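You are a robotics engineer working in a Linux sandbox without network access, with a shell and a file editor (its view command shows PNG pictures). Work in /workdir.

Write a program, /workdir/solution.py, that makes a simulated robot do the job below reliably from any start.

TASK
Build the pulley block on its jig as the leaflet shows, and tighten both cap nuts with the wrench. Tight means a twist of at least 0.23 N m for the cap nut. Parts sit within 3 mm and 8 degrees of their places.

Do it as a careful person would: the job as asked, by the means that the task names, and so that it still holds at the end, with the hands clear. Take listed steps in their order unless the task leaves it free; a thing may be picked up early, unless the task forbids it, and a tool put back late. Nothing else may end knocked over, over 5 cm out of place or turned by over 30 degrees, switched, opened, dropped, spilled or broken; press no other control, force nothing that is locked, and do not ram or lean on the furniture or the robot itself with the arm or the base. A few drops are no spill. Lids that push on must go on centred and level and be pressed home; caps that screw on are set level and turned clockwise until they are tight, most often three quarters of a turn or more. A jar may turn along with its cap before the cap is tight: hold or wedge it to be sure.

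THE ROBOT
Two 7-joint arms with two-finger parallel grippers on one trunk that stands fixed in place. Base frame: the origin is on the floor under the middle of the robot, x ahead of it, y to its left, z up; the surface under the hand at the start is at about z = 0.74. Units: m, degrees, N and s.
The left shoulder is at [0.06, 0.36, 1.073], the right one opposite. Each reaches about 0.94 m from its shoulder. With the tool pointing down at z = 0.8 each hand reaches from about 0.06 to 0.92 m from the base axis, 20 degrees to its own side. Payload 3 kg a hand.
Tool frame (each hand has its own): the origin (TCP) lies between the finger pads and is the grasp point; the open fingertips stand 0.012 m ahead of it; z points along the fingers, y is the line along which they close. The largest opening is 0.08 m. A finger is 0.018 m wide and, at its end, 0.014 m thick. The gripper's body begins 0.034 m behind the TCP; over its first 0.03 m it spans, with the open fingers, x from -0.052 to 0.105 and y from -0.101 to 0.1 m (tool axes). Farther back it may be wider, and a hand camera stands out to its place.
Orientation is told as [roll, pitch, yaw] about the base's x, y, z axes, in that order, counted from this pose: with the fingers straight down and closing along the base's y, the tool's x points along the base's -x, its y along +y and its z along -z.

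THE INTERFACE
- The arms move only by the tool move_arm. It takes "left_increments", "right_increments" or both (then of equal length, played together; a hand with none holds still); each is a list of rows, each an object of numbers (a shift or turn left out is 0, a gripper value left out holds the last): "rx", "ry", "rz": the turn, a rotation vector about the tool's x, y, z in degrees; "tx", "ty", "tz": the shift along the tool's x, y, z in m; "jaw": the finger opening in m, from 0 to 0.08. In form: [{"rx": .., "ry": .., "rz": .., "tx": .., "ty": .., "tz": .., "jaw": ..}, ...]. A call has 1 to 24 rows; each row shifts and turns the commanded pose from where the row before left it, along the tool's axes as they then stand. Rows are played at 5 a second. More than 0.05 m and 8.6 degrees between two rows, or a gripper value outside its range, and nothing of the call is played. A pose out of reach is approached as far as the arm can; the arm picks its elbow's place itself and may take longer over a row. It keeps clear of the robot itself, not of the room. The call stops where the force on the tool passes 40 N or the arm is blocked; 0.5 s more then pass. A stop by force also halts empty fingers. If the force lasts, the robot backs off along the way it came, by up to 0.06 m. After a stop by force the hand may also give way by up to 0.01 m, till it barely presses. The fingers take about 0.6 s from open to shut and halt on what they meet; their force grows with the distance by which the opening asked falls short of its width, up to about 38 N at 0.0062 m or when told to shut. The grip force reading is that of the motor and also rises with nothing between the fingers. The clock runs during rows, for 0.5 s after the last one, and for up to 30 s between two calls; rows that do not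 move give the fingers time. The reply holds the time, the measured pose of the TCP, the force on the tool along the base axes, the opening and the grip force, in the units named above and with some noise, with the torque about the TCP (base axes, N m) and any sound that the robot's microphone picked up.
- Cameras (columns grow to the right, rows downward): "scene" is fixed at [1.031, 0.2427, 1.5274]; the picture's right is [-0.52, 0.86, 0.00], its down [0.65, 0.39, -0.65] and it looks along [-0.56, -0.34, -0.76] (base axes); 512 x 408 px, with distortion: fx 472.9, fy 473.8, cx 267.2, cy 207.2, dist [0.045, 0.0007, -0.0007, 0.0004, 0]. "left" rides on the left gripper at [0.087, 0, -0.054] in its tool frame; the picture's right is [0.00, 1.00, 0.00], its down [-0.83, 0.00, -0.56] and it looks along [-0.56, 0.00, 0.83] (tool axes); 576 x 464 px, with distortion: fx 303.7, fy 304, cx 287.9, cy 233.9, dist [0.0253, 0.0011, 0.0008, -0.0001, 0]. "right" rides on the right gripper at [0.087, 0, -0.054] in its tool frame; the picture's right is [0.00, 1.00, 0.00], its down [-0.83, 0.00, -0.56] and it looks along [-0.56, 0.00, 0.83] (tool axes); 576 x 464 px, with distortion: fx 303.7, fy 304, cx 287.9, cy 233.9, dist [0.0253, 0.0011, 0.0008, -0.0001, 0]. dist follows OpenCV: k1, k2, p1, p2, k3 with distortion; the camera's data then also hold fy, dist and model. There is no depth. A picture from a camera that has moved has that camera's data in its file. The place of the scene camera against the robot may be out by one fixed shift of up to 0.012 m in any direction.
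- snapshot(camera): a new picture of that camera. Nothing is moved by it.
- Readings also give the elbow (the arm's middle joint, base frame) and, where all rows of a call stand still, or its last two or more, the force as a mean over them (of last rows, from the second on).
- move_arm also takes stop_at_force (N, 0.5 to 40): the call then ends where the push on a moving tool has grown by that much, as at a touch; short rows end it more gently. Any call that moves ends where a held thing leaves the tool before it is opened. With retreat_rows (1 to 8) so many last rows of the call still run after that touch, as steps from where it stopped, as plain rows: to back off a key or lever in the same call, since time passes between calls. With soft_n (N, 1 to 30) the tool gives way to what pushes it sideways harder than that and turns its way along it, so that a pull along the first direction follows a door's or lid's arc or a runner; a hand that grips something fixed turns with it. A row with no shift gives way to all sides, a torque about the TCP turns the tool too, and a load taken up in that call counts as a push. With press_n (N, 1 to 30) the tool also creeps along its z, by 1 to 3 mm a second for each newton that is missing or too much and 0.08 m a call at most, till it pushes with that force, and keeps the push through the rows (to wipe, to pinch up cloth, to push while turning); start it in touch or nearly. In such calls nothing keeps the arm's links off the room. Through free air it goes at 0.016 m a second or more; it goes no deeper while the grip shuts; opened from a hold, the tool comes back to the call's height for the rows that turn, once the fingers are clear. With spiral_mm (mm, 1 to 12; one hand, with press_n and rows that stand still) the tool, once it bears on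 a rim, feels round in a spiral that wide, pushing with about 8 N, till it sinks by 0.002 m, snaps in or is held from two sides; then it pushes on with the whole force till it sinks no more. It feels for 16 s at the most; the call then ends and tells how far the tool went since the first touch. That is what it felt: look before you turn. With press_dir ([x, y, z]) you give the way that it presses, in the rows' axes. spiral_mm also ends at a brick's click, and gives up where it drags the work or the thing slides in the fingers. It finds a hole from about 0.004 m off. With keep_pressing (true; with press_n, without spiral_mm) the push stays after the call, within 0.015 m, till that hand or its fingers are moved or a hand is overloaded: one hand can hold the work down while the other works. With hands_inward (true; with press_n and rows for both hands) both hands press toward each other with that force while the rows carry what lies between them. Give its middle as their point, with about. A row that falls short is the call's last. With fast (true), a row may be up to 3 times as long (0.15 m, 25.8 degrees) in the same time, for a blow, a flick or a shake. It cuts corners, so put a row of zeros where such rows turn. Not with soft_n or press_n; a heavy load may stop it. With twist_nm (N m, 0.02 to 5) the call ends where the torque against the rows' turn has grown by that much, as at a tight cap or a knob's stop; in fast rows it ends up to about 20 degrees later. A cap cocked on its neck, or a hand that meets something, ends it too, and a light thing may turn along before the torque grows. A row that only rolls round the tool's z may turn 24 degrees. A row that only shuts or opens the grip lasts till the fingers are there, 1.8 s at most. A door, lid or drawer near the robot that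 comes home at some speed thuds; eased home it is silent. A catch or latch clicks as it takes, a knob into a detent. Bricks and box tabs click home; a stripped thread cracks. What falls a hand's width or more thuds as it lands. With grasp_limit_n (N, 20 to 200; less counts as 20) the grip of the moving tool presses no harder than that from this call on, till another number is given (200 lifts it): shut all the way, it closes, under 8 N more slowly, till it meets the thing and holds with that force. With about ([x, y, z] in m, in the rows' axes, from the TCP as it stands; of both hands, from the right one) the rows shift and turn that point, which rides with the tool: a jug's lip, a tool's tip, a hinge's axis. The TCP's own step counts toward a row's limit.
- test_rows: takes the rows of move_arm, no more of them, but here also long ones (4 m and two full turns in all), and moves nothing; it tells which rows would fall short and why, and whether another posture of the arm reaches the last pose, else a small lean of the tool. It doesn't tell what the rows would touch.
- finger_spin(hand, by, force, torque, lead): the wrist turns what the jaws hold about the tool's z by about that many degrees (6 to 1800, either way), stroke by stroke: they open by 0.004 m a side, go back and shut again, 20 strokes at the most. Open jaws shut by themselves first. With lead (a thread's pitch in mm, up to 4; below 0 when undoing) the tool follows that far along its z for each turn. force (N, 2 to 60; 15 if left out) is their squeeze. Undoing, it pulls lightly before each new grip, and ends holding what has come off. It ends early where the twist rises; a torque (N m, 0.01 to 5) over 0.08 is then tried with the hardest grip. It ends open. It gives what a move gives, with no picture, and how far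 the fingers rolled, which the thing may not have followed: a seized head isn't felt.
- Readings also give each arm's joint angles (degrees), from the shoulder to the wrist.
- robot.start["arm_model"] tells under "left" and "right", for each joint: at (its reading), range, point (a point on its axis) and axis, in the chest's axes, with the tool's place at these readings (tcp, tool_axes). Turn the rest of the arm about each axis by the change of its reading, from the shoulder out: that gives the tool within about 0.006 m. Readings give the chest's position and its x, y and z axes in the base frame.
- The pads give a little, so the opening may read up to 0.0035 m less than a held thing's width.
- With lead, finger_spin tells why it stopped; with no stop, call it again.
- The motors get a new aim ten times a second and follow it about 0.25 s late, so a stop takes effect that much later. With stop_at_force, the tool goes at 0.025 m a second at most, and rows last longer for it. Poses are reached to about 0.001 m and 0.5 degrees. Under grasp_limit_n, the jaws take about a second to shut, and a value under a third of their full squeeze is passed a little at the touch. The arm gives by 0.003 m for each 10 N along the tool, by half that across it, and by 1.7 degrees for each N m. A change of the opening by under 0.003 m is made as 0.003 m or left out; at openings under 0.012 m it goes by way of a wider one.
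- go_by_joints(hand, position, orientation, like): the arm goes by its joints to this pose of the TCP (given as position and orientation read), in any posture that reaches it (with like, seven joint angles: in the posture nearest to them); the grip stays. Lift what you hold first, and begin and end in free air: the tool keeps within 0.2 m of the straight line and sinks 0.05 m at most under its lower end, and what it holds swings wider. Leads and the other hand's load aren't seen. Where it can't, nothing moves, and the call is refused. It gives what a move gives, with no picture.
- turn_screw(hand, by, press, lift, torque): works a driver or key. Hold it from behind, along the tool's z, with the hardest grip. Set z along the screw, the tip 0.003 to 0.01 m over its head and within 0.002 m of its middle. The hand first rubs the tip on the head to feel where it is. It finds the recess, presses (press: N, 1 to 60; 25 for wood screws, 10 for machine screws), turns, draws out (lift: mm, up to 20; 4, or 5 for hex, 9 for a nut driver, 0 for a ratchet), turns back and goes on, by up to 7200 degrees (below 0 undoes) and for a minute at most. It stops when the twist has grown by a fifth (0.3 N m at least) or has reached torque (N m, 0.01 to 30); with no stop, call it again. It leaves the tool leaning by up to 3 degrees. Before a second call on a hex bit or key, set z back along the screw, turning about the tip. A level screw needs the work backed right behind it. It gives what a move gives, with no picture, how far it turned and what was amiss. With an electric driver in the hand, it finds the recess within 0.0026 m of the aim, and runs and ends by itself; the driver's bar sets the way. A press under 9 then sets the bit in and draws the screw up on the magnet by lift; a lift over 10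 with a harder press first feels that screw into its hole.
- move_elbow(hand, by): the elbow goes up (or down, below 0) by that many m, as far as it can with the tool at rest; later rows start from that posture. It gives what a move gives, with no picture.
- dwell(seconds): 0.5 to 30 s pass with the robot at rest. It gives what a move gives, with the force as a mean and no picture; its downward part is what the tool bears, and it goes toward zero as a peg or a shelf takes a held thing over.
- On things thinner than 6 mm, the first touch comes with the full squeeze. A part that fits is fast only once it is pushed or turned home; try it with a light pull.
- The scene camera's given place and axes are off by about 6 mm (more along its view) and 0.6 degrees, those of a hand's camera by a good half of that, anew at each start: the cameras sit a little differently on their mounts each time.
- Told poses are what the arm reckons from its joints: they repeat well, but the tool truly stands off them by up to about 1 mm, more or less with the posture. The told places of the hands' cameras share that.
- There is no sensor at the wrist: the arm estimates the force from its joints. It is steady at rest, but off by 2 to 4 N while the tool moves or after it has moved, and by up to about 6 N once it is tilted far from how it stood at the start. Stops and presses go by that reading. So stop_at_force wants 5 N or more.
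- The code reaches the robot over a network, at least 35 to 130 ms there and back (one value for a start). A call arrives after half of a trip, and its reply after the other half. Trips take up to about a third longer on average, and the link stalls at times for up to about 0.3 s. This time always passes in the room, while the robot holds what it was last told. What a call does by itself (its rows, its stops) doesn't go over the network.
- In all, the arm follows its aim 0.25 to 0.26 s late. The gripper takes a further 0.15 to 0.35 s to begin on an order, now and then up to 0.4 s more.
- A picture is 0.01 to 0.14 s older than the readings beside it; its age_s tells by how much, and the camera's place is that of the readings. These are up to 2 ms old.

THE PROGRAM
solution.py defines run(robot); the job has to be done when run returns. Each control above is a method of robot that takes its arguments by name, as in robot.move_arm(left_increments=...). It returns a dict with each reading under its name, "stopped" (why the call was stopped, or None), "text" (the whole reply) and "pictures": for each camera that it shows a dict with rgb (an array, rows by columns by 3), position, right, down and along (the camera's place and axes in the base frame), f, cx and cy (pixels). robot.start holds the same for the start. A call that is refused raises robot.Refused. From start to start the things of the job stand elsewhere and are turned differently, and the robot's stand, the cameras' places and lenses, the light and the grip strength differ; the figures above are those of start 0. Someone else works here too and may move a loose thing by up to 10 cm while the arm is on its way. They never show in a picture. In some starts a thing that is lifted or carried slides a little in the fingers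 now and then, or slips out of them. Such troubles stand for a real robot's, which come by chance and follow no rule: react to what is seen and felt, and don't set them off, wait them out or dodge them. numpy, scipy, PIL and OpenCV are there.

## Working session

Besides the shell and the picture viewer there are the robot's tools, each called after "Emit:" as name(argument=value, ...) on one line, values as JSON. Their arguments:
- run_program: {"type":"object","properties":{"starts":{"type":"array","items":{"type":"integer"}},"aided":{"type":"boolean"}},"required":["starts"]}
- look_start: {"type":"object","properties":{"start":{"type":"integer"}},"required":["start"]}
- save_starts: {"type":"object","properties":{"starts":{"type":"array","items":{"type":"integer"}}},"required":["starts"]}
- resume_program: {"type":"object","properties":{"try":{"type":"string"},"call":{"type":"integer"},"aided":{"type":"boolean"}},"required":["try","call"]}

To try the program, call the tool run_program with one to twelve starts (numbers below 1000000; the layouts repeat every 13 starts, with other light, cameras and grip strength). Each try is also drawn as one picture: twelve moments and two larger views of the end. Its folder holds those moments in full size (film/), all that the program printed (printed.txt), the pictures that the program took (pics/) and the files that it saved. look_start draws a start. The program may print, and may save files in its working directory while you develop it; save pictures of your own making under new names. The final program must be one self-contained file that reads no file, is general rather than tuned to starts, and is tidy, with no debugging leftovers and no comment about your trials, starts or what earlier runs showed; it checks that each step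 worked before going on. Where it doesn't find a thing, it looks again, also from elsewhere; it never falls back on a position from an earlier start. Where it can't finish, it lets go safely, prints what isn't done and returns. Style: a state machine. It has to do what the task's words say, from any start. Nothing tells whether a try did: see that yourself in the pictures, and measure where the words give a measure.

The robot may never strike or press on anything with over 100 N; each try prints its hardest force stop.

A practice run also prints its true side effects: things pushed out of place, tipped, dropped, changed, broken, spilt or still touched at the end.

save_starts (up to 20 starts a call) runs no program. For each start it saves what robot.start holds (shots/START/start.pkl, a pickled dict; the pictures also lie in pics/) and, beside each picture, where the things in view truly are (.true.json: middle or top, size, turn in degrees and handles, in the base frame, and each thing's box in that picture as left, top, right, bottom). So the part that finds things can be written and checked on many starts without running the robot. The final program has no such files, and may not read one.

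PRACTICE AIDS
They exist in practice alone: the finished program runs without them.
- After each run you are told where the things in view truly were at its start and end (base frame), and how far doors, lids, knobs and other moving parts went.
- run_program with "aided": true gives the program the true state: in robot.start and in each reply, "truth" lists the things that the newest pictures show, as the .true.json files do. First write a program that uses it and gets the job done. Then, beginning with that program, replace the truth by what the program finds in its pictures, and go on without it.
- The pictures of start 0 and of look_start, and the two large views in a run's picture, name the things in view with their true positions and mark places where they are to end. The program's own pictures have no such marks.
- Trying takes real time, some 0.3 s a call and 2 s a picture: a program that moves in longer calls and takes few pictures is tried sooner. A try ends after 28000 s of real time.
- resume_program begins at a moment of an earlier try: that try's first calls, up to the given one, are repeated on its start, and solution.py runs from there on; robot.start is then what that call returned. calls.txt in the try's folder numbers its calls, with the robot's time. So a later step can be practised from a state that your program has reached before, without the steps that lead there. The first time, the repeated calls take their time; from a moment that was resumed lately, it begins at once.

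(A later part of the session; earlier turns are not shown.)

```bash
cd /workdir && cat src/d_finding.py
```

```text
# ---------------------------------------------------------------------------
# Finding things on the table
# ---------------------------------------------------------------------------

AREA = np.array([[0.1, -0.7], [1.25, 0.6]])     # the corners of the region that is mapped
MOSAIC_CELL = 2 * MM
SMALL = 25 * MM         # a small part extends less than this from its middle


def round_kernel(across):
    return cv2.getStructuringElement(cv2.MORPH_ELLIPSE, (across, across))


def value_at(grid, points, cell=MOSAIC_CELL):
    """What a map holds under these points."""
    cells = ((points[..., :2] - AREA[0].astype(np.float32)) / cell + 0.5).astype(np.int32)
    return grid[np.clip(cells[..., 1], 0, grid.shape[0] - 1),
                np.clip(cells[..., 0], 0, grid.shape[1] - 1)]


def in_frame(frame, grid):
    """The x and y of a level grid's cells in another frame."""
    x, y = np.moveaxis((grid - frame[:2, 3]) @ frame[:2, :2], -1, 0)
    return x, y


class Mosaic:
    """Several views laid over each other, as a map of the table."""

    GRID = np.float32(np.dstack(np.meshgrid(*(np.arange(*ends, MOSAIC_CELL) for ends in AREA.T))))

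    def __init__(self, views, screens=()):
        self.views, self.screens, self.layouts = views, [], {}
        self.clear = [np.float32(~view.silhouette(view.fingers())) for view in views]
        self.cover(screens)

    def cover(self, bodies):
        """Leaves out what these bodies hide."""
        self.screens += bodies
        for view, clear in zip(self.views, self.clear):
            clear[view.silhouette(bodies)] = 0

    def layout(self, level):
        """For each view, where it shows the cells at this level, and how much it counts."""
        if level not in self.layouts:
            points = np.dstack([self.GRID, np.full_like(self.GRID[..., 0], TABLE + level)])
            self.layouts[level] = []
            for view in self.views:
                seen = apply(inverse(view.camera).astype(np.float32), points)
                pixels = view.pixels(seen).astype(np.float32)
                self.layouts[level].append((pixels, view.inside(pixels) / np.sum(seen ** 2, -1) ** 2))
        return self.layouts[level]

    def map(self, colour, level, unseen=0.0):
        total, weights = 1e-3 * unseen, 1e-3
        for view, clear, (pixels, weight) in zip(self.views, self.clear, self.layout(level)):
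            weight = weight * sample(clear, pixels)
            total, weights = total + weight * sample(view.colours[colour], pixels), weights + weight
        return total / weights

    def bare(self, places, level):
        """For places at a level: whether any view sees past them to the wood."""
        points = np.concatenate([places, np.full_like(places[..., :1], TABLE + level)], -1)
        past = False
        for view, clear in zip(self.views, self.clear):
            pixels = view.project(points)
            wood = cv2.erode(view.colours["wood"] * clear, np.ones((3, 3)))
            past = past | (view.inside(pixels) & (sample(wood, pixels) > 0.7))
        return past

    def matches(self, shape, rest, colour, level, yaws, allowed=1.0, least=0.3, most=6, alone=False):
        """The likeliest poses (and their scores) of a shape of one colour that rests so.

        The shape has to stand out from what is around it; if it is alone, that is wood.
        """
        inner = self.map(colour, level)
        maps = inner, 1 - self.map("wood", level, unseen=1.0) if alone else inner
        stencils = footprint(shape, rest)
        half = len(stencils[0]) // 2
        best, best_yaw = np.zeros((2, *inner.shape))
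        for yaw in yaws:
            turning = cv2.getRotationMatrix2D((half, half), -float(yaw), 1)
            inside, around = (cv2.filter2D(layer, -1, cv2.warpAffine(stencil, turning, stencil.shape))
                              for layer, stencil in zip(maps, stencils))
            score = (inside - around) * allowed
            best_yaw[score > best] = yaw
            best = np.maximum(best, score)
        found = []
        while len(found) < most and best.max() > least:
            cell = np.unravel_index(best.argmax(), best.shape)
            pose = shift(*self.GRID[cell], TABLE) @ turn(z=best_yaw[cell]) @ rest
            found.append((pose, float(best[cell])))
            cv2.circle(best, (int(cell[1]), int(cell[0])), max(int(half * 0.8), 7), 0, -1)
        return found

    def views_of(self, shape, pose, count=3):
        """The nearest views that show most of a shape."""
        points = apply(pose, shape.hull[::len(shape.hull) // 40 + 1])
        merits = []
        for view, clear in zip(self.views, self.clear):
            pixels = view.project(points)
            shown = np.mean(view.inside(pixels) * sample(clear, pixels))
            merits.append(shown ** 3 / np.linalg.norm(view.camera[:3, 3] - points.mean(0)))
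        order = np.argsort(merits)[::-1][:count]
        return [self.views[k] for k in order if merits[k] >= 0.4 * merits[order[0]]]


def footprint(shape, rest):
    """Two stencils: what a resting shape covers, and a band around that."""
    points = apply(rest, shape.hull)
    half = int(np.linalg.norm(points[:, :2], axis=1).max() / MOSAIC_CELL) + 6
    x, y = np.meshgrid(*[np.arange(-half, half + 1) * MOSAIC_CELL] * 2)
    gaps = np.min([shape.distance(apply(inverse(rest), np.dstack([x, y, np.full_like(x, z)])))
                   for z in np.linspace(points[:, 2].min(), points[:, 2].max(), 9)[1:-1]], axis=0)
    return [np.float32(mask / mask.sum()) for mask in (gaps < 0, (gaps > 3 * MM) & (gaps < 9 * MM))]


def level_search(reach, angle):
    return [reach, reach, 0, 0, 0, angle]


def about_middle(shape, pose, yaw):
    """The pose turned about the vertical through the shape's middle."""
    middle = apply(pose, np.mean(shape.bounds, axis=0))
    return shift(*middle) @ turn(z=yaw) @ shift(*-middle) @ pose


def labels_in_front(views, jig):
    """The jig's pose, or the one half a turn from it: whichever puts the labels where they show."""
    spots = np.array([[side * x, y, 8.5] for side in (-1, 1) for x in range(16, 57, 4)
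                      for y in (-41, -38, -35)]) * MM

    def whiteness(pose):
        return sum(sample(view.colours["pale"] * view.smooth[..., 2] ** 2,
                          view.project(apply(pose, spots))).mean() for view in views)

    return max((jig, jig @ turn(z=180)), key=whiteness)


def find_jig(views):
    """The jig's pose, roughly: a yellow plate with a base, labels and studs. Or None."""
    found = []
    for view in views:
        for seed, _ in Mosaic([view]).matches(PLATE, EYE, "yellow", 24 * MM, range(0, 180, 8),
                                              least=0.2, most=3):
            pose, share = locate([view], JIG, seed, level_search(9 * MM, 8), level_search(3 * MM, 3))
            found.append((labels_in_front([view], pose), share))
    pose, share = max(found, key=lambda entry: entry[1], default=(None, 0))
    return pose if share > 0.58 else None


def find_leaflet(mosaic, jig):
    """The pose of the leaflet, a pale sheet whose foot runs behind the jig. Or None."""
    x, y = in_frame(jig, mosaic.GRID)
    behind = (np.hypot(x, y) < 0.27) & (y > 0.03)
    yaws = heading(jig[:, 0]) + np.arange(-40, 41, 2)
    for seed, _ in mosaic.matches(LEAFLET_FOOT, EYE, "grey", 6 * MM, yaws, behind, 0.15, most=1):
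        return locate(mosaic.views, LEAFLET, seed, [0, 8 * MM, 0, 0, 0, 1.5], level_search(4 * MM, 1),
                      seed[:3, :3], mosaic.screens)[0]
    return None


def calibrate(views, jig):
    """Finds how the camera sits on the hand, and the jig, from views of the jig and the fingers.

    Returns the mount, the jig's pose and the share of the edges that were found.
    """
    marks = [finger_marks(view.opening) for view in views]
    shifts = steps_as_poses(grid_of([7 * MM, 7 * MM, 15 * MM, 0, 0, 0], [0.8 * MM] * 2 + [MM] * 4))
    scores = 0
    for view, mark in zip(views, marks):
        view.camera = view.tool @ CAMERA_MOUNT
        scores = scores + scan(view, mark, view.camera @ shifts @ inverse(CAMERA_MOUNT))
    mount = CAMERA_MOUNT @ inverse(shifts[np.argmax(scores)])
    for view in views:
        view.camera = view.tool @ mount
    jig = locate(views[:2], JIG, jig, level_search(40 * MM, 4), level_search(3 * MM, 3))[0]
    jig = labels_in_front(views, jig)

    def arrange(values):
        cameras = [view.tool @ nudged(mount, values[:6]) for view in views]
        return ([(view, camera, JIG, nudged(jig, values[6:12]), view.fingers())
                 for view, camera in zip(views, cameras)]
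                + [(view, camera, mark, view.tool @ shift(*values[12:]), ())
                   for view, camera, mark in zip(views, cameras, marks)])

    values, share = fit(arrange, [2 * MM] * 3 + [0.5] * 3 + level_search(2 * MM, 2) + [0.5 * MM] * 3)
    return nudged(mount, values[:6]), nudged(jig, values[6:12]), share


def find_table(mosaic, jig):
    """A mask of the table top: it ends where the wood ends, in front of the jig and to its sides."""
    x, y = in_frame(jig, mosaic.GRID)
    wood = mosaic.map("wood", 0.0, unseen=-1.0)

    def up_to_edge(along, band):
        counted = band & (wood > -0.01) & (along > 0)
        bins = np.rint(along[counted] / (4 * MM)).astype(int)
        shares = np.r_[np.bincount(bins, wood[counted]) / (np.bincount(bins) + 1e-6), np.zeros(45)]
        ahead = np.lib.stride_tricks.sliding_window_view(shares[30:], 14).max(1)
        return along < (28 + np.argmax(ahead < 0.55)) * 4 * MM

    front = up_to_edge(-y, abs(x) < 0.3)
    return front & up_to_edge(x, front & (y < 0.05)) & up_to_edge(-x, front & (y < 0.05))


def refine(views, kind, pose, screens, reach, angle):
    """Fits a part that rests near this pose. Returns its pose and the share of its edges found."""
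    turns = 0 if kind.period == 0 and tilt_of(pose) < 45 else 1
    pose, share = locate(views, kind.shape, pose, level_search(reach, angle * turns),
                         [3 * MM, 3 * MM, *kind.play, 4 * turns],
                         turn(z=heading(pose[:, 0]))[:3, :3], screens)
    return shift(z=max(TABLE - apply(pose, kind.shape.hull)[:, 2].min(), 0)) @ pose, share


def colouring(views, kind, pose, screens):
    """How much of a part's outline its colour fills, and how much wood is around it, at best."""
    shares = [(0.0, 0.0)]
    for view in views:
        free = ~view.silhouette([*screens, *view.fingers()])
        inner, near, far = (view.silhouette([(kind.shape, pose)], grow) for grow in (0, 3, 7))
        if (inner & free).any() and (far & ~near & free).any():
            shares.append((view.colours[kind.colour][inner & free].mean(),
                           view.colours["wood"][far & ~near & free].mean()))
    return np.max(shares, axis=0)


def best_fit(views, kind, pose, screens, reach):
    """Like refine(), for a part of which only the outline is known so far."""
    yaws = range(0, 360, 30) if kind is nut else (0, 180) if kind is wrench else (0,)
    starts = [shift(z=rise) @ about_middle(kind.shape, pose, yaw)
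              for yaw in yaws for rise in (0, *kind.rises)]
    angle = 15 if kind.reach < SMALL else 5
    return max((refine(views, kind, start, screens, reach, angle) for start in starts),
               key=lambda entry: entry[1])


def sightings(mosaic, kind, allowed, count, least):
    """The parts of a kind that the mosaic shows, the clearest first.

    At least this share of the edges has to show, and more where there isn't wood all around.
    """
    found = []
    for rest in kind.centred_rests:
        yaws = np.arange(0, 360 if kind.period == 360 else 180,
                         min(np.degrees(6 * MM / kind.reach), 30)) if kind.shows_yaw(rest) else [0]
        for seed, score in mosaic.matches(kind.shape, rest, kind.colour, kind.level, yaws, allowed, 0.22,
                                          count + (3 if kind.reach < SMALL else 1), alone=True):
            views = mosaic.views_of(kind.shape, seed)
            pose, share = best_fit(views, kind, seed, mosaic.screens, 9 * MM)
            fill, wood = colouring(views, kind, pose, mosaic.screens)
            part = Part(kind, pose)
            if share > least + max(0.95 - wood, 0) / 2 and fill > 0.3 and value_at(allowed, part.middle):
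                found.append((1.5 * share + score / 2 + wood, part))
    return [part for _, part in sorted(found, key=lambda entry: -entry[0])]


def find_parts(mosaic, kinds, allowed):
    """Looks for one part for each of these kinds, and covers in the mosaic those it finds."""
    parts = []
    for kind in filter(kinds.count, KINDS):
        if kind.reach < SMALL:
            bulky = np.uint8(mosaic.map("wood", 8 * MM, unseen=1.0) < 0.5)
            allowed = allowed & (cv2.dilate(cv2.erode(bulky, np.ones((17, 17))), np.ones((21, 21))) == 0)
        chosen = []
        for part in sightings(mosaic, kind, allowed, kinds.count(kind), kind.far_share):
            if all(np.linalg.norm(part.middle - other.middle) > 0.018 for other in parts + chosen):
                chosen.append(part)
        chosen = chosen[:kinds.count(kind)]
        mosaic.cover([part.body for part in chosen])
        parts += chosen
    return parts


def strange_heights(mosaic, allowed, unknown=False):
    """A map of the heights of what the mosaic shows and has not covered.

    What the views cannot see over, and ground that is unknown, is taken to slope up like a leaflet.
    """
    strange = allowed & (mosaic.map("wood", 0.0, unseen=1.0) < 0.4) & ~mosaic.bare(mosaic.GRID, 0.0)
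    strange = cv2.morphologyEx(np.uint8(strange), cv2.MORPH_OPEN, round_kernel(5)) > 0
    heights = np.zeros(strange.shape, np.float32)
    for level in np.arange(6, 61, 6) * MM:
        heights[strange] = level
        strange[strange] = ~mosaic.bare(mosaic.GRID[strange], level)
    inward = cv2.distanceTransform(np.uint8(strange | unknown), cv2.DIST_L2, 5) * MOSAIC_CELL
    return np.maximum(cv2.dilate(heights, round_kernel(3)),
                      np.minimum(LEAFLET_SLOPE * inward, LEAFLET_TOP))


def leaflet_heights(leaflet, margin, mosaic=None):
    """A map of the leaflet's slope. It goes on to both sides, except where the table is bare."""
    x, y = in_frame(leaflet, Mosaic.GRID)
    heights = (y > -margin) * np.minimum(6 * MM + LEAFLET_SLOPE * (y + margin), LEAFLET_TOP)
    if mosaic is not None:
        columns = np.arange(-0.7, 0.7, MOSAIC_CELL)
        strip = np.dstack(np.meshgrid(columns, np.arange(0, 0.05, MOSAIC_CELL)))
        bare = mosaic.bare(strip @ leaflet[:2, :2].T + leaflet[:2, 3], 0.0).mean(0) > 0.8
        heights *= np.interp(x, columns, ~ndimage.binary_erosion(bare, iterations=2)) > 0
    return heights.astype(np.float32)


def board_heights(jig):
    """A map of the room to leave for the board at the back of the bench, which the leaflet hides."""
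    x, y = in_frame(jig, Mosaic.GRID)
    return np.float32((y > 0.31) & (x < 0.08)) * BOARD_TOP


def find_in_hand(view, kind, hold, screens=()):
    """The tool's pose in the frame of the part it holds, and the share of edges found.

    One picture hardly tells how far off a small part is, so it counts as unmoved unless it shows
    in another place.
    """
    shape, expected, axes = kind.shape, view.tool @ inverse(hold), view.tool[:3, :3]
    search, spread = (([0] * 6, [0.1 * MM, 0.3 * MM, 0.3 * MM, 0.5, 0.5, 1]) if kind.reach < SMALL
                      else ([0, MM, 0, 0, 0, 1.5], [1.5 * MM, 0.3 * MM, MM, 1.5, 1.5, 1]))
    pose, share = locate([view], shape, expected, search, spread, axes, screens, liking=0.05)
    slipped, better = locate([view], shape, expected, [12 * MM, 0, 12 * MM, 0, 18, 0],
                             [2 * MM, 0.3 * MM, 2 * MM, 3, 3, 3], axes, screens, liking=0.05)
    moved = view.project(apply(slipped, shape.hull)) - view.project(apply(pose, shape.hull))
    fills = [colouring([view], kind, guess, screens)[0] for guess in (pose, slipped)]
    if better > share + 0.06 and np.linalg.norm(moved, axis=1).mean() > 2.5 and fills[1] > fills[0] - 0.1:
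        pose, share = slipped, better
    return inverse(pose) @ view.tool, share


def find_pivoted(view, kind, hold, screens):
    """Like find_in_hand(), for the wrench on a nut: there it can only pivot between the pads."""
    expected = view.tool @ inverse(hold)
    pads = apply(expected, [apply(hold, BITE * UP)[0], 0, 0])
    pose, share = locate([view], kind.shape, expected, [0, 0, 0, 0, 10, 2],
                         [0.5 * MM, 0.3 * MM, 0.1 * MM, 1, 2, 1], view.tool[:3, :3], screens, 0.05, pads)
    return inverse(pose) @ view.tool, share


def find_on_stud(views, kind, seat, screens):
    """A part that sits on its stud at or above its seat: its pose, and the share of edges found."""
    half = max(TABLE + STUD_TOP - seat[2, 3], 0) / 2
    turns = {0: 0, 60: 30, 180: 0, 360: 12}[kind.period]
    return locate(views, kind.shape, shift(z=half) @ seat, [0, 0, half + 2 * MM, 0, 0, turns],
                  [0.7 * MM, 0.7 * MM, 2 * MM, 1.5, 1.5, 3 * bool(kind.period)], screens=screens)


def find_through_ring(view, pose, wrench_pose):
    """The pose of a nut that sits on its stud at any yaw, from a look through the wrench's ring."""
    return locate([view], NUT, pose, [MM, MM, 0, 0, 0, 30], [MM, MM, 0.2 * MM, 0, 0, 3],
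                  screens=[(WRENCH, wrench_pose)], liking=0.1)[0]


# ---------------------------------------------------------------------------
# Finding a part that has fallen, and may lie anyhow
# ---------------------------------------------------------------------------

# The rounds of the search: blur (pixels), poses that are kept, variants of each, their scatter (mm)
ROUNDS = ((5, 3000, 8, 6), (5, 1500, 12, 5), (4, 700, 20, 4), (3, 300, 30, 3), (3, 150, 50, 3),
          (2, 80, 60, 2), (2, 40, 100, 1.5), (1, 20, 100, 1), (1, 1, 1, 0))


def new_edges(view, known):
    """For each pixel the doubled direction of its edge, except where a known body has an edge."""
    xx, xy, yy = np.moveaxis(view.contrast, -1, 0)
    field = np.dstack([yy - xx, -2 * xy])
    field /= np.linalg.norm(field, axis=-1, keepdims=True) + (4 * view.grain) ** 2
    field[view.silhouette(view.fingers())] = 0
    for body in known:
        _, pixels, normals = visible_edges(view, *body, [other for other in known if other is not body])
        along = normals[:, ::-1] * [3, -3]
        strokes = np.rint(np.stack([pixels - along, pixels + along], 1)).astype(np.int32)
        cv2.polylines(field, strokes, False, (0, 0), 3)
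    return field


class Likeness:
    """Tells for many poses at once how much the views look as if a part lay there."""

    SIDES = unit(CHANCE.normal(size=(300, 3)))

    def __init__(self, views, kind, known, relief):
        self.views, self.kind, self.relief = views, kind, relief
        self.fields = [new_edges(view, known) for view in views]
        self.outlines = np.float32([self.outline(kind.centre + 0.2 * side) for side in self.SIDES])
        self.inner = np.float32(kind.shape.filling(24))

    def outline(self, eye, count=48):
        """Edge points that show from there, and for each a second one along its edge."""
        points, ways = self.kind.shape.edges(eye)
        shown = np.flatnonzero(~hidden(points, eye, [(self.kind.shape, EYE)]))
        shown = shown[np.arange(count) * len(shown) // count]
        return points[shown], points[shown] + ways[shown] * MM

    def rate(self, poses, blur):
        edges = colour = 0
        for view, field in zip(self.views, self.fields):
            seen = np.float32(inverse(view.camera) @ poses)
            inner = apply(seen, self.inner)
            sides = np.argmin(np.einsum("nji,nj->ni", seen[:, :3, :3], inner.mean(1)) @ self.SIDES.T, 1)
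            first, second = (view.pixels(apply(seen, self.outlines[sides, k])) for k in (0, 1))
            x, y = np.moveaxis(unit(second - first), -1, 0)
            a, b = np.moveaxis(sample(cv2.GaussianBlur(field, (0, 0), blur), first), -1, 0)
            edges += np.mean((a * (x * x - y * y) + 2 * b * x * y) * view.inside(first), 1)
            pixels = view.pixels(inner)
            colour += np.mean(sample(view.colours[self.kind.colour], pixels) * view.inside(pixels), 1)
        depths = self.relief.under(apply(np.float32(poses), self.inner))
        lies_on_top = np.mean(ramp(depths, 4 * MM, MM), 1) * ramp(depths.max(1), -14 * MM, -6 * MM)
        return edges * colour * lies_on_top / len(self.views) ** 2


def find_fallen(views, kind, place, scatter, known, relief):
    """A part that lies anyhow on top of the relief, about so far from a place. Or None."""
    count = 60000
    moves, yaws = np.zeros((2, count, 6))
    moves[:, :2] = CHANCE.normal(place[:2], scatter, (count, 2))
    moves[:, 3:5] = CHANCE.normal(0, CHANCE.choice([0, 10, 30], (count, 1)), (count, 2))
    yaws[:, 5] = CHANCE.uniform(0, 360, count)
    poses = steps_as_poses(moves) @ steps_as_poses(yaws) @ CHANCE.choice(kind.centred_rests, count)
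    poses[:, 2, 3] += relief.lift(poses, CHANCE.choice(kind.shape.hull, 60))
    likeness, middle = Likeness(views, kind, known, relief), shift(*kind.centre)
    for blur, kept, variants, stray in ROUNDS:
        scores = np.concatenate([likeness.rate(some, blur)
                                 for some in np.array_split(poses, len(poses) // 5000 + 1)])
        best = np.arange(0, len(poses), len(poses) // count) + scores.reshape(count, -1).argmax(1)
        poses, count = poses[best[np.argsort(-scores[best])[:kept]]].repeat(variants, 0), kept
        sizes = np.outer(np.arange(len(poses)) % variants / variants * stray * MM,
                         np.repeat([1, np.degrees(1 / kind.reach)], 3))
        poses = poses @ middle @ steps_as_poses(CHANCE.normal(0, sizes)) @ inverse(middle)
    pose, share = locate(views, kind.shape, poses[0], [0] * 6, [2 * MM] * 3 + [5] * 3, screens=known)
    return Part(kind, pose, fallen=True) if share > 0.44 and scores.max() > 0.18 else None
```

```bash
cd /workdir && cat src/e_arm.py src/f_bench.py
```

```text
# ---------------------------------------------------------------------------
# The arms
# ---------------------------------------------------------------------------

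CAMERA_MOUNT = pose_of(np.array([[0, -0.82708, -0.56208], [1, 0, 0], [0, -0.56208, 0.82708]]),
                       (0.0875, 0, -0.054))
WIDE_OPEN = 0.08
TOUCH_N = 6.5
CRUISE = 55 * MM        # the least height at which anything is moved across the table
ROWS_PER_CALL = 24
LINK_RADIUS = 0.07
AROUND_LINK = unit(np.array([way for way in itertools.product((-1, 0, 1), (-1, 0, 1), (-1, 0))
                             if any(way)], float)) * LINK_RADIUS


class Hindered(Exception):
    """A move ended early: the hand met something, or lost what it held."""


def told_camera(picture):
    axes = np.column_stack([picture["right"], picture["down"], picture["along"]])
    return pose_of(Rotation.from_matrix(axes).as_matrix(), picture["position"])


def lean_and_yaw(tools):
    """Splits the turn of tool poses into a yaw and a lean (a level rotation vector) after it."""
    ahead = tools[:, :3, 2]
    lean = unit(np.cross(-UP, ahead)) * np.degrees(np.arccos(np.clip(-ahead[:, 2:], -1, 1)))
    back = Rotation.from_rotvec(-lean, degrees=True).apply(-tools[:, :3, 0])
    return lean, np.degrees(np.arctan2(back[:, 1], back[:, 0]))


def paced(poses, pace=0.035):
    """Poses, one a row, that follow a path, speeding up and slowing down softly."""
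    steps = np.array([step_between(*pair) for pair in zip(poses, poses[1:])])
    efforts = np.maximum(np.linalg.norm(steps[:, :3], axis=1) / pace,
                         np.linalg.norm(steps[:, 3:], axis=1) / 8) + 1e-9
    ends = np.cumsum(efforts)
    for count in itertools.count(1):
        speeds = np.minimum(np.minimum(np.arange(count) + 1, count - np.arange(count)) / 4, 1)
        if speeds.sum() >= ends[-1]:
            break
    marks = np.cumsum(speeds) / speeds.sum() * ends[-1]
    index = np.minimum(np.searchsorted(ends, marks), len(steps) - 1)
    shares = 1 - (ends[index] - marks) / efforts[index]
    return [nudged(poses[k], steps[k] * share) for k, share in zip(index, shares)]


class Chain:
    """An arm's joints, for telling which poses it reaches with its elbow up."""

    def __init__(self, model, chest):
        self.at, self.range = np.array(model["at"]), np.array(model["range"])
        self.points = apply(chest, model["point"])
        self.axes = unit(np.array(model["axis"]) @ chest[:3, :3].T)
        self.tool = chest @ pose_of(np.array(model["tool_axes"]).T, model["tcp"])
        self.mirror = np.sign(self.axes[0, 2])

    def forward(self, angles):
        """The tool's poses, and a point and the axis of every joint."""
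        poses, points, axes = np.tile(EYE, (len(angles), 1, 1)), [], []
        for point, axis, change in zip(self.points, self.axes, (angles - self.at).T):
            points.append(poses[:, :3, :3] @ point + poses[:, :3, 3])
            axes.append(poses[:, :3, :3] @ axis)
            joint = steps_as_poses(np.c_[np.zeros((len(angles), 3)), np.outer(change, axis)])
            joint[:, :3, 3] = point - joint[:, :3, :3] @ point
            poses = poses @ joint
        return poses @ self.tool, np.stack(points, 1), np.stack(axes, 1)

    def balls(self, angles):
        """The middles of balls that fill the upper arm, the elbow, the forearm and the wrist."""
        tools, points, axes = self.forward(angles)
        shoulder, _, upper, elbow, _, wrist, flange = points.transpose(1, 0, 2)
        forearm = axes[:, 4] * np.sign(np.sum(axes[:, 4] * (wrist - elbow), 1, keepdims=True))
        bulge = self.mirror * unit(np.cross(flange - wrist, tools[:, :3, 2]))
        return np.stack([upper + share * (shoulder - upper) for share in (0.1, 0.35)]
                        + [elbow + side * axes[:, 3] for side in (-0.055, 0, 0.055)]
                        + [wrist - back * forearm + side * bulge for back, side in
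                           ((0.31, 0), (0.23, 0), (0.16, 0.03), (0.08, 0.07), (0, 0.07), (0, 0))], 1)

    def overlap(self, angles, relief):
        """How deep the links would be in what stands on the table."""
        return relief.under(self.balls(angles)[:, :, None] + AROUND_LINK, roomy=True).max((1, 2))

    def bearing(self, tools):
        way = tools[:, :2, 3] - self.points[0, :2]
        return np.degrees(np.arctan2(way[:, 1], way[:, 0]))

    def stretch(self, places):
        return np.linalg.norm(places - self.points[0, :2], axis=-1)

    def wrist_roll(self, tools):
        """About where the last joint stands at these poses."""
        middle = self.range[6].mean()
        return middle + wrap(self.mirror * (self.bearing(tools) - lean_and_yaw(tools)[1]) - middle)

    def solve(self, tools):
        """For each pose: how awkward it is (inf out of reach), and the joints' angles."""
        angles = np.tile([0.0, 25, 0, 110, 0, 45, 0], (len(tools), 1))
        angles[:, 0], angles[:, 6] = self.mirror * self.bearing(tools), self.wrist_roll(tools)
        guess, free = angles[:, 6].copy(), [0, 1, 3, 4, 5, 6]
        for _ in range(12):
            poses, points, axes = self.forward(angles)
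            turns = Rotation.from_matrix(tools[:, :3, :3] @ poses[:, :3, :3].transpose(0, 2, 1))
            miss = np.c_[tools[:, :3, 3] - poses[:, :3, 3], 0.2 * turns.as_rotvec()]
            slopes = np.dstack([np.cross(axes, poses[:, None, :3, 3] - points), 0.2 * axes])[:, free]
            step = np.linalg.solve(slopes @ slopes.transpose(0, 2, 1) + 2e-4 * np.eye(6),
                                   slopes @ miss[..., None])[..., 0]
            angles[:, free] += np.degrees(step / np.maximum(1, 2 * abs(step).max(1))[:, None])
            angles[:, 3] = np.maximum(angles[:, 3], self.range[3, 0])
        room = np.minimum(angles - self.range[:, 0], self.range[:, 1] - angles).min(1)
        room = np.minimum(room, np.minimum(guess - self.range[6, 0], self.range[6, 1] - guess))
        cost = (np.maximum(35 - room, 0) / 20) ** 2
        cost[(room < 10) | (np.linalg.norm(miss, axis=1) > MM)] = np.inf
        return cost, angles


class Arm:
    """One arm with its hand and camera."""

    def __init__(self, robot, side, readings):
        self.robot, self.side, self.readings = robot, side, readings
        chest = pose_of(np.array(readings["chest axes"]).T, readings["chest position"])
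        self.chain = Chain(readings["arm_model"][side], chest)
        self.home = shift(0.27, 0.5 if side == "left" else -0.5, 1.15) @ DOWN
        self.mount = CAMERA_MOUNT
        self.jig = None     # the jig's pose as this arm reckons it
        self.wood = None    # the hue of the table in its camera

    def read(self, name):
        return self.readings[f"{self.side}_{name}"]

    @property
    def tool(self):
        axes = Rotation.from_euler("xyz", self.read("orientation"), degrees=True).as_matrix()
        return pose_of(axes, self.read("position")) @ DOWN

    @property
    def opening(self):
        return self.read("width")

    def call(self, control, **arguments):
        """Uses a control of the robot and returns why it stopped, if it did."""
        self.readings.update(getattr(self.robot, control)(**arguments))
        return self.readings["stopped"]

    def play(self, rows, **options):
        """Plays rows of any number. False if they were stopped on the way."""
        return not any(self.call("move_arm", **{f"{self.side}_increments": rows[k:k + ROWS_PER_CALL]},
                                 **options) for k in range(0, len(rows), ROWS_PER_CALL))

    def follow(self, poses, jaw=None, jaw_row=0, **options):
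        """Takes the tool through these poses, one a row. False if it was stopped on the way."""
        steps = [step_between(first, second) for first, second in zip([self.tool, *poses], poses)]
        rows = [dict(zip(("tx", "ty", "tz", "rx", "ry", "rz"), map(float, step))) for step in steps]
        if jaw is not None:
            rows[jaw_row]["jaw"] = float(min(jaw, WIDE_OPEN))
        return self.play(rows + [{}, {}], **options)

    def slide(self, goal, pace=8 * MM, **options):
        """A short, straight move. False if it was stopped on the way."""
        step = step_between(self.tool, goal)
        count = int(max(np.linalg.norm(step[:3]) / pace, np.linalg.norm(step[3:]) / 3)) + 1
        return self.follow([nudged(self.tool, step * k / count) for k in range(1, count + 1)],
                           **options)

    def rise(self, by, **options):
        return self.slide(shift(z=by) @ self.tool, **options)

    def feel(self, height, pace=2.5 * MM):
        """Lowers the tool to a height, or until it touches. Returns how far above that it ended."""
        self.rise(height - self.tool[2, 3], pace=pace, stop_at_force=TOUCH_N)
        return self.tool[2, 3] - height

    def settle(self, goal):
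        """Goes to a pose near by, and makes up for the friction in the joints."""
        for _ in range(4):
            if is_near(self.tool, goal, 0.3 * MM, 0.4) or not self.slide(goal):
                break
        if not is_near(self.tool, goal, 1.5 * MM, 1.5):
            raise Hindered("the hand does not come to rest at its goal")

    def route(self, goal):
        """Closely spaced poses on the direct way to the goal, within the wrist's range."""
        ends = np.array([self.tool, goal])
        leans, yaws = lean_and_yaw(ends)
        rolls = np.array([self.read("joint angles")[6], self.chain.wrist_roll(ends)[1]])
        likely = self.chain.bearing(ends) - self.chain.mirror * rolls
        yaws = likely + wrap(yaws - likely)
        count = int(max(apart(*ends) / (8 * MM), abs(yaws[1] - yaws[0]) / 3,
                        np.linalg.norm(leans[1] - leans[0]) / 3)) + 2
        turns = np.zeros((count, 6))
        turns[:, 5] = np.linspace(*yaws, count)
        moves = np.c_[np.linspace(*ends[:, :3, 3], count), np.linspace(*leans, count)]
        return steps_as_poses(moves) @ steps_as_poses(turns) @ DOWN

    def travel(self, goal, relief, load=np.zeros((0, 3)), jaw=None):
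        """Goes up, across and down to the goal, keeping the hand and its load over everything."""
        poses = self.route(goal)
        points = np.vstack([hand_points(self.opening, self.opening if jaw is None else jaw), load])
        lowest = apply(poses, points)[..., 2].min(1)
        needed = np.maximum(relief.lift(poses, points, roomy=True) + 8 * MM,
                            TABLE + CRUISE - lowest)
        angles = self.chain.solve(poses + np.maximum(needed, 0)[:, None, None] * (shift(z=1) - EYE))[1]
        needed += np.clip(2 * self.chain.overlap(angles, relief), 0, 0.12)
        count = np.arange(len(poses))
        ahead = np.maximum(abs(count - count[:, None]) - 2, 0) * 6 * MM
        poses[:, 2, 3] += np.maximum((needed - ahead).max(1), 0)
        rising, across, sinking = map(paced, ([self.tool, poses[0]], poses, [poses[-1], goal]))
        if not self.follow(rising + across + sinking, jaw, len(rising)):
            raise Hindered(self.readings["stopped"])
        self.raise_elbow()
        if not is_near(self.tool, goal, 6 * MM, 4):
            raise Hindered("the hand fell short of its goal")

    def raise_elbow(self):
        """Brings the elbow back up where it has wandered to one side."""
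        cost, angles = self.chain.solve(self.tool[None])
        sag = self.chain.forward(angles)[1][0, 3, 2] - self.read("elbow")[2]
        if np.isfinite(cost[0]) and sag > 0.03:
            self.call("move_elbow", hand=self.side, by=float(sag))

    def set_jaw(self, opening):
        self.play([{"jaw": float(min(opening, WIDE_OPEN))}, {}, {}, {}])

    def look(self):
        picture = self.robot.snapshot(camera=self.side)["pictures"][self.side]
        axes = told_camera(picture)[:3, :3] @ CAMERA_MOUNT[:3, :3].T
        tool = pose_of(Rotation.from_matrix(axes).as_matrix(), self.read("position"))
        return View(picture, tool @ self.mount, tool, self.opening, self.wood)


# ---------------------------------------------------------------------------
# What stands where
# ---------------------------------------------------------------------------

class Relief:
    """The heights of everything on the table, for keeping the hands clear of it."""

    def __init__(self, ground, bodies):
        ground = ground.repeat(round(MOSAIC_CELL / MM), 0).repeat(round(MOSAIC_CELL / MM), 1)
        heights = np.zeros_like(ground)
        solids = [apply(pose, corners) for shape, pose in bodies for corners in shape.corners]
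        for points in sorted(solids, key=lambda points: points[:, 2].max()):
            outline = cv2.convexHull(np.rint((points[:, :2] - AREA[0]) / MM).astype(np.int32))
            cv2.fillConvexPoly(heights, outline, float(points[:, 2].max() - TABLE))
        heights = np.maximum(heights, ground)
        self.tight, self.roomy = (
            TABLE + cv2.dilate(heights + (heights > 0) * np.float32(over), round_kernel(across))
            for over, across in ((1 * MM, 3), (6 * MM, 15)))

    def under(self, points, roomy=False):
        """How far each point lies under the top of what stands there."""
        return value_at(self.roomy if roomy else self.tight, points, MM) - points[..., 2]

    def lift(self, tools, points, roomy=False):
        """How far each pose has to be raised so that all these points of the hand are clear."""
        return np.concatenate([
            self.under(apply(some, np.float32(points)), roomy).max(1)
            for some in np.array_split(np.float32(tools), len(tools) // 200 + 1)]).astype(float)


class Bench:
    """What is known of the table: the jig, the parts, and the heights of all else."""

    def __init__(self, jig, leaflet):
        self.jig, self.leaflet = jig, leaflet
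        self.ground = np.maximum(leaflet_heights(leaflet, 50 * MM), board_heights(jig))
        self.fixed = np.full_like(self.ground, np.inf)      # the heights that every survey showed
        self.top = self.rails = np.zeros_like(self.ground)
        self.loose, self.mounted = [], []

    def move_jig(self, jig):
        for part in self.mounted:
            part.pose = jig @ inverse(self.jig) @ part.pose
        self.jig = jig

    def remove(self, part):
        self.loose = [other for other in self.loose if other is not part]
        self.mounted = [other for other in self.mounted if other is not part]

    def with_mounted(self, parts):
        """The bench as it will be once these parts are on the jig."""
        later = copy.copy(self)
        later.mounted = self.mounted + parts
        return later

    def assembly(self, without=None):
        return [(JIG, self.jig), (BOLTS, self.jig)] + [part.body for part in self.mounted if part is not without]

    def bodies(self, without=None):
        return self.assembly(without) + [part.body for part in self.loose if part is not without]

    def relief(self, without=None):
        return Relief(self.ground, self.bodies(without))

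    def update(self, views, kinds, allowed):
        """Maps the table anew from these views, looking for one more part of each kind listed."""
        mosaic = Mosaic(views, self.bodies())
        leaflet = find_leaflet(mosaic, self.jig)
        self.leaflet = self.leaflet if leaflet is None else leaflet
        self.top = find_table(mosaic, self.jig)
        in_front = in_frame(self.leaflet, mosaic.GRID)[1] < 0
        self.loose += find_parts(mosaic, kinds, self.top & in_front & allowed)
        slope = leaflet_heights(self.leaflet, 2 * MM, mosaic)
        unseen = sum(weight for _, weight in mosaic.layout(0.0)) == 0
        strange = strange_heights(
            mosaic, self.top & (leaflet_heights(self.leaflet, 6 * MM, mosaic) == 0),
            unseen & (in_frame(self.jig, mosaic.GRID)[1] > 0.1) & (slope == 0))
        self.ground = np.max([slope, strange, board_heights(self.jig)], axis=0)
        self.fixed = np.minimum(self.fixed, self.ground)
        self.rails = mosaic.map("light wood", RAIL_HEIGHT)
        self.top &= ~unseen

    def update_around(self, part, views):
        """Corrects the heights around a part from views of it."""
        distance = np.linalg.norm(Mosaic.GRID - part.middle[:2], axis=-1)
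        allowed = self.top & (in_frame(self.leaflet, Mosaic.GRID)[1] < -6 * MM)
        heights = strange_heights(Mosaic(views, self.bodies()), allowed & (distance < 0.1))
        heights = np.where(self.ground > 0, np.minimum(self.ground, heights), heights)
        self.ground = np.where(allowed & (distance < 0.06), heights, self.ground)

    def find_fallen(self, views, part, scatter):
        """A part that lies anyhow, about so far from where it was known to be. Or None."""
        known = self.bodies(without=part)
        return find_fallen(views, part.kind, part.middle, scatter, known, Relief(self.fixed, known))

    def find_resting(self, views, part):
        """A part that rests on the table, near where it was known to be. Or None."""
        near = np.linalg.norm(Mosaic.GRID - part.middle[:2], axis=-1) < 0.045
        mosaic = Mosaic(views, self.bodies(without=part))
        return next(iter(sightings(mosaic, part.kind, near, 1, part.kind.share)), None)

    def room(self, without=None):
        """A map of how far the bare wood extends around each spot."""
        bare = (self.top & (cv2.blur(self.rails, (3, 3)) < 0.3)
                & (self.relief(without).tight[::2, ::2] < TABLE + MM))
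        return cv2.distanceTransform(np.uint8(bare), cv2.DIST_L2, 5) * MOSAIC_CELL

    def free_poses(self, kind, arms):
        """Some of the poses in which a part can lie on bare wood, mostly on handy spots."""
        room = self.room()
        spots = Mosaic.GRID[::10, ::10][room[::10, ::10] > 0.025]
        stretch = np.max([arm.chain.stretch(spots) for arm in arms], axis=0)
        costs = (np.linalg.norm(spots - self.jig[:2, 3], axis=1) + 2 * np.maximum(stretch - 0.72, 0)
                 - 5 * np.minimum(value_at(room, spots), 0.06))
        lying = np.concatenate([turn(z=yaw) @ kind.centred_rests for yaw in ALL_ROUND])
        outlines = apply(lying, kind.shape.hull[::5])[..., :2]
        fits = np.ravel([value_at(room, outlines + spot).min(1) > 0.016 for spot in spots])
        poses = np.array([shift(*spot, TABLE) @ lying for spot in spots]).reshape(-1, 4, 4)
        order = np.argsort(costs.repeat(len(lying)) + CHANCE.uniform(0, 0.3, len(poses)))
        return poses[order[fits[order] > 0][:500]]
```

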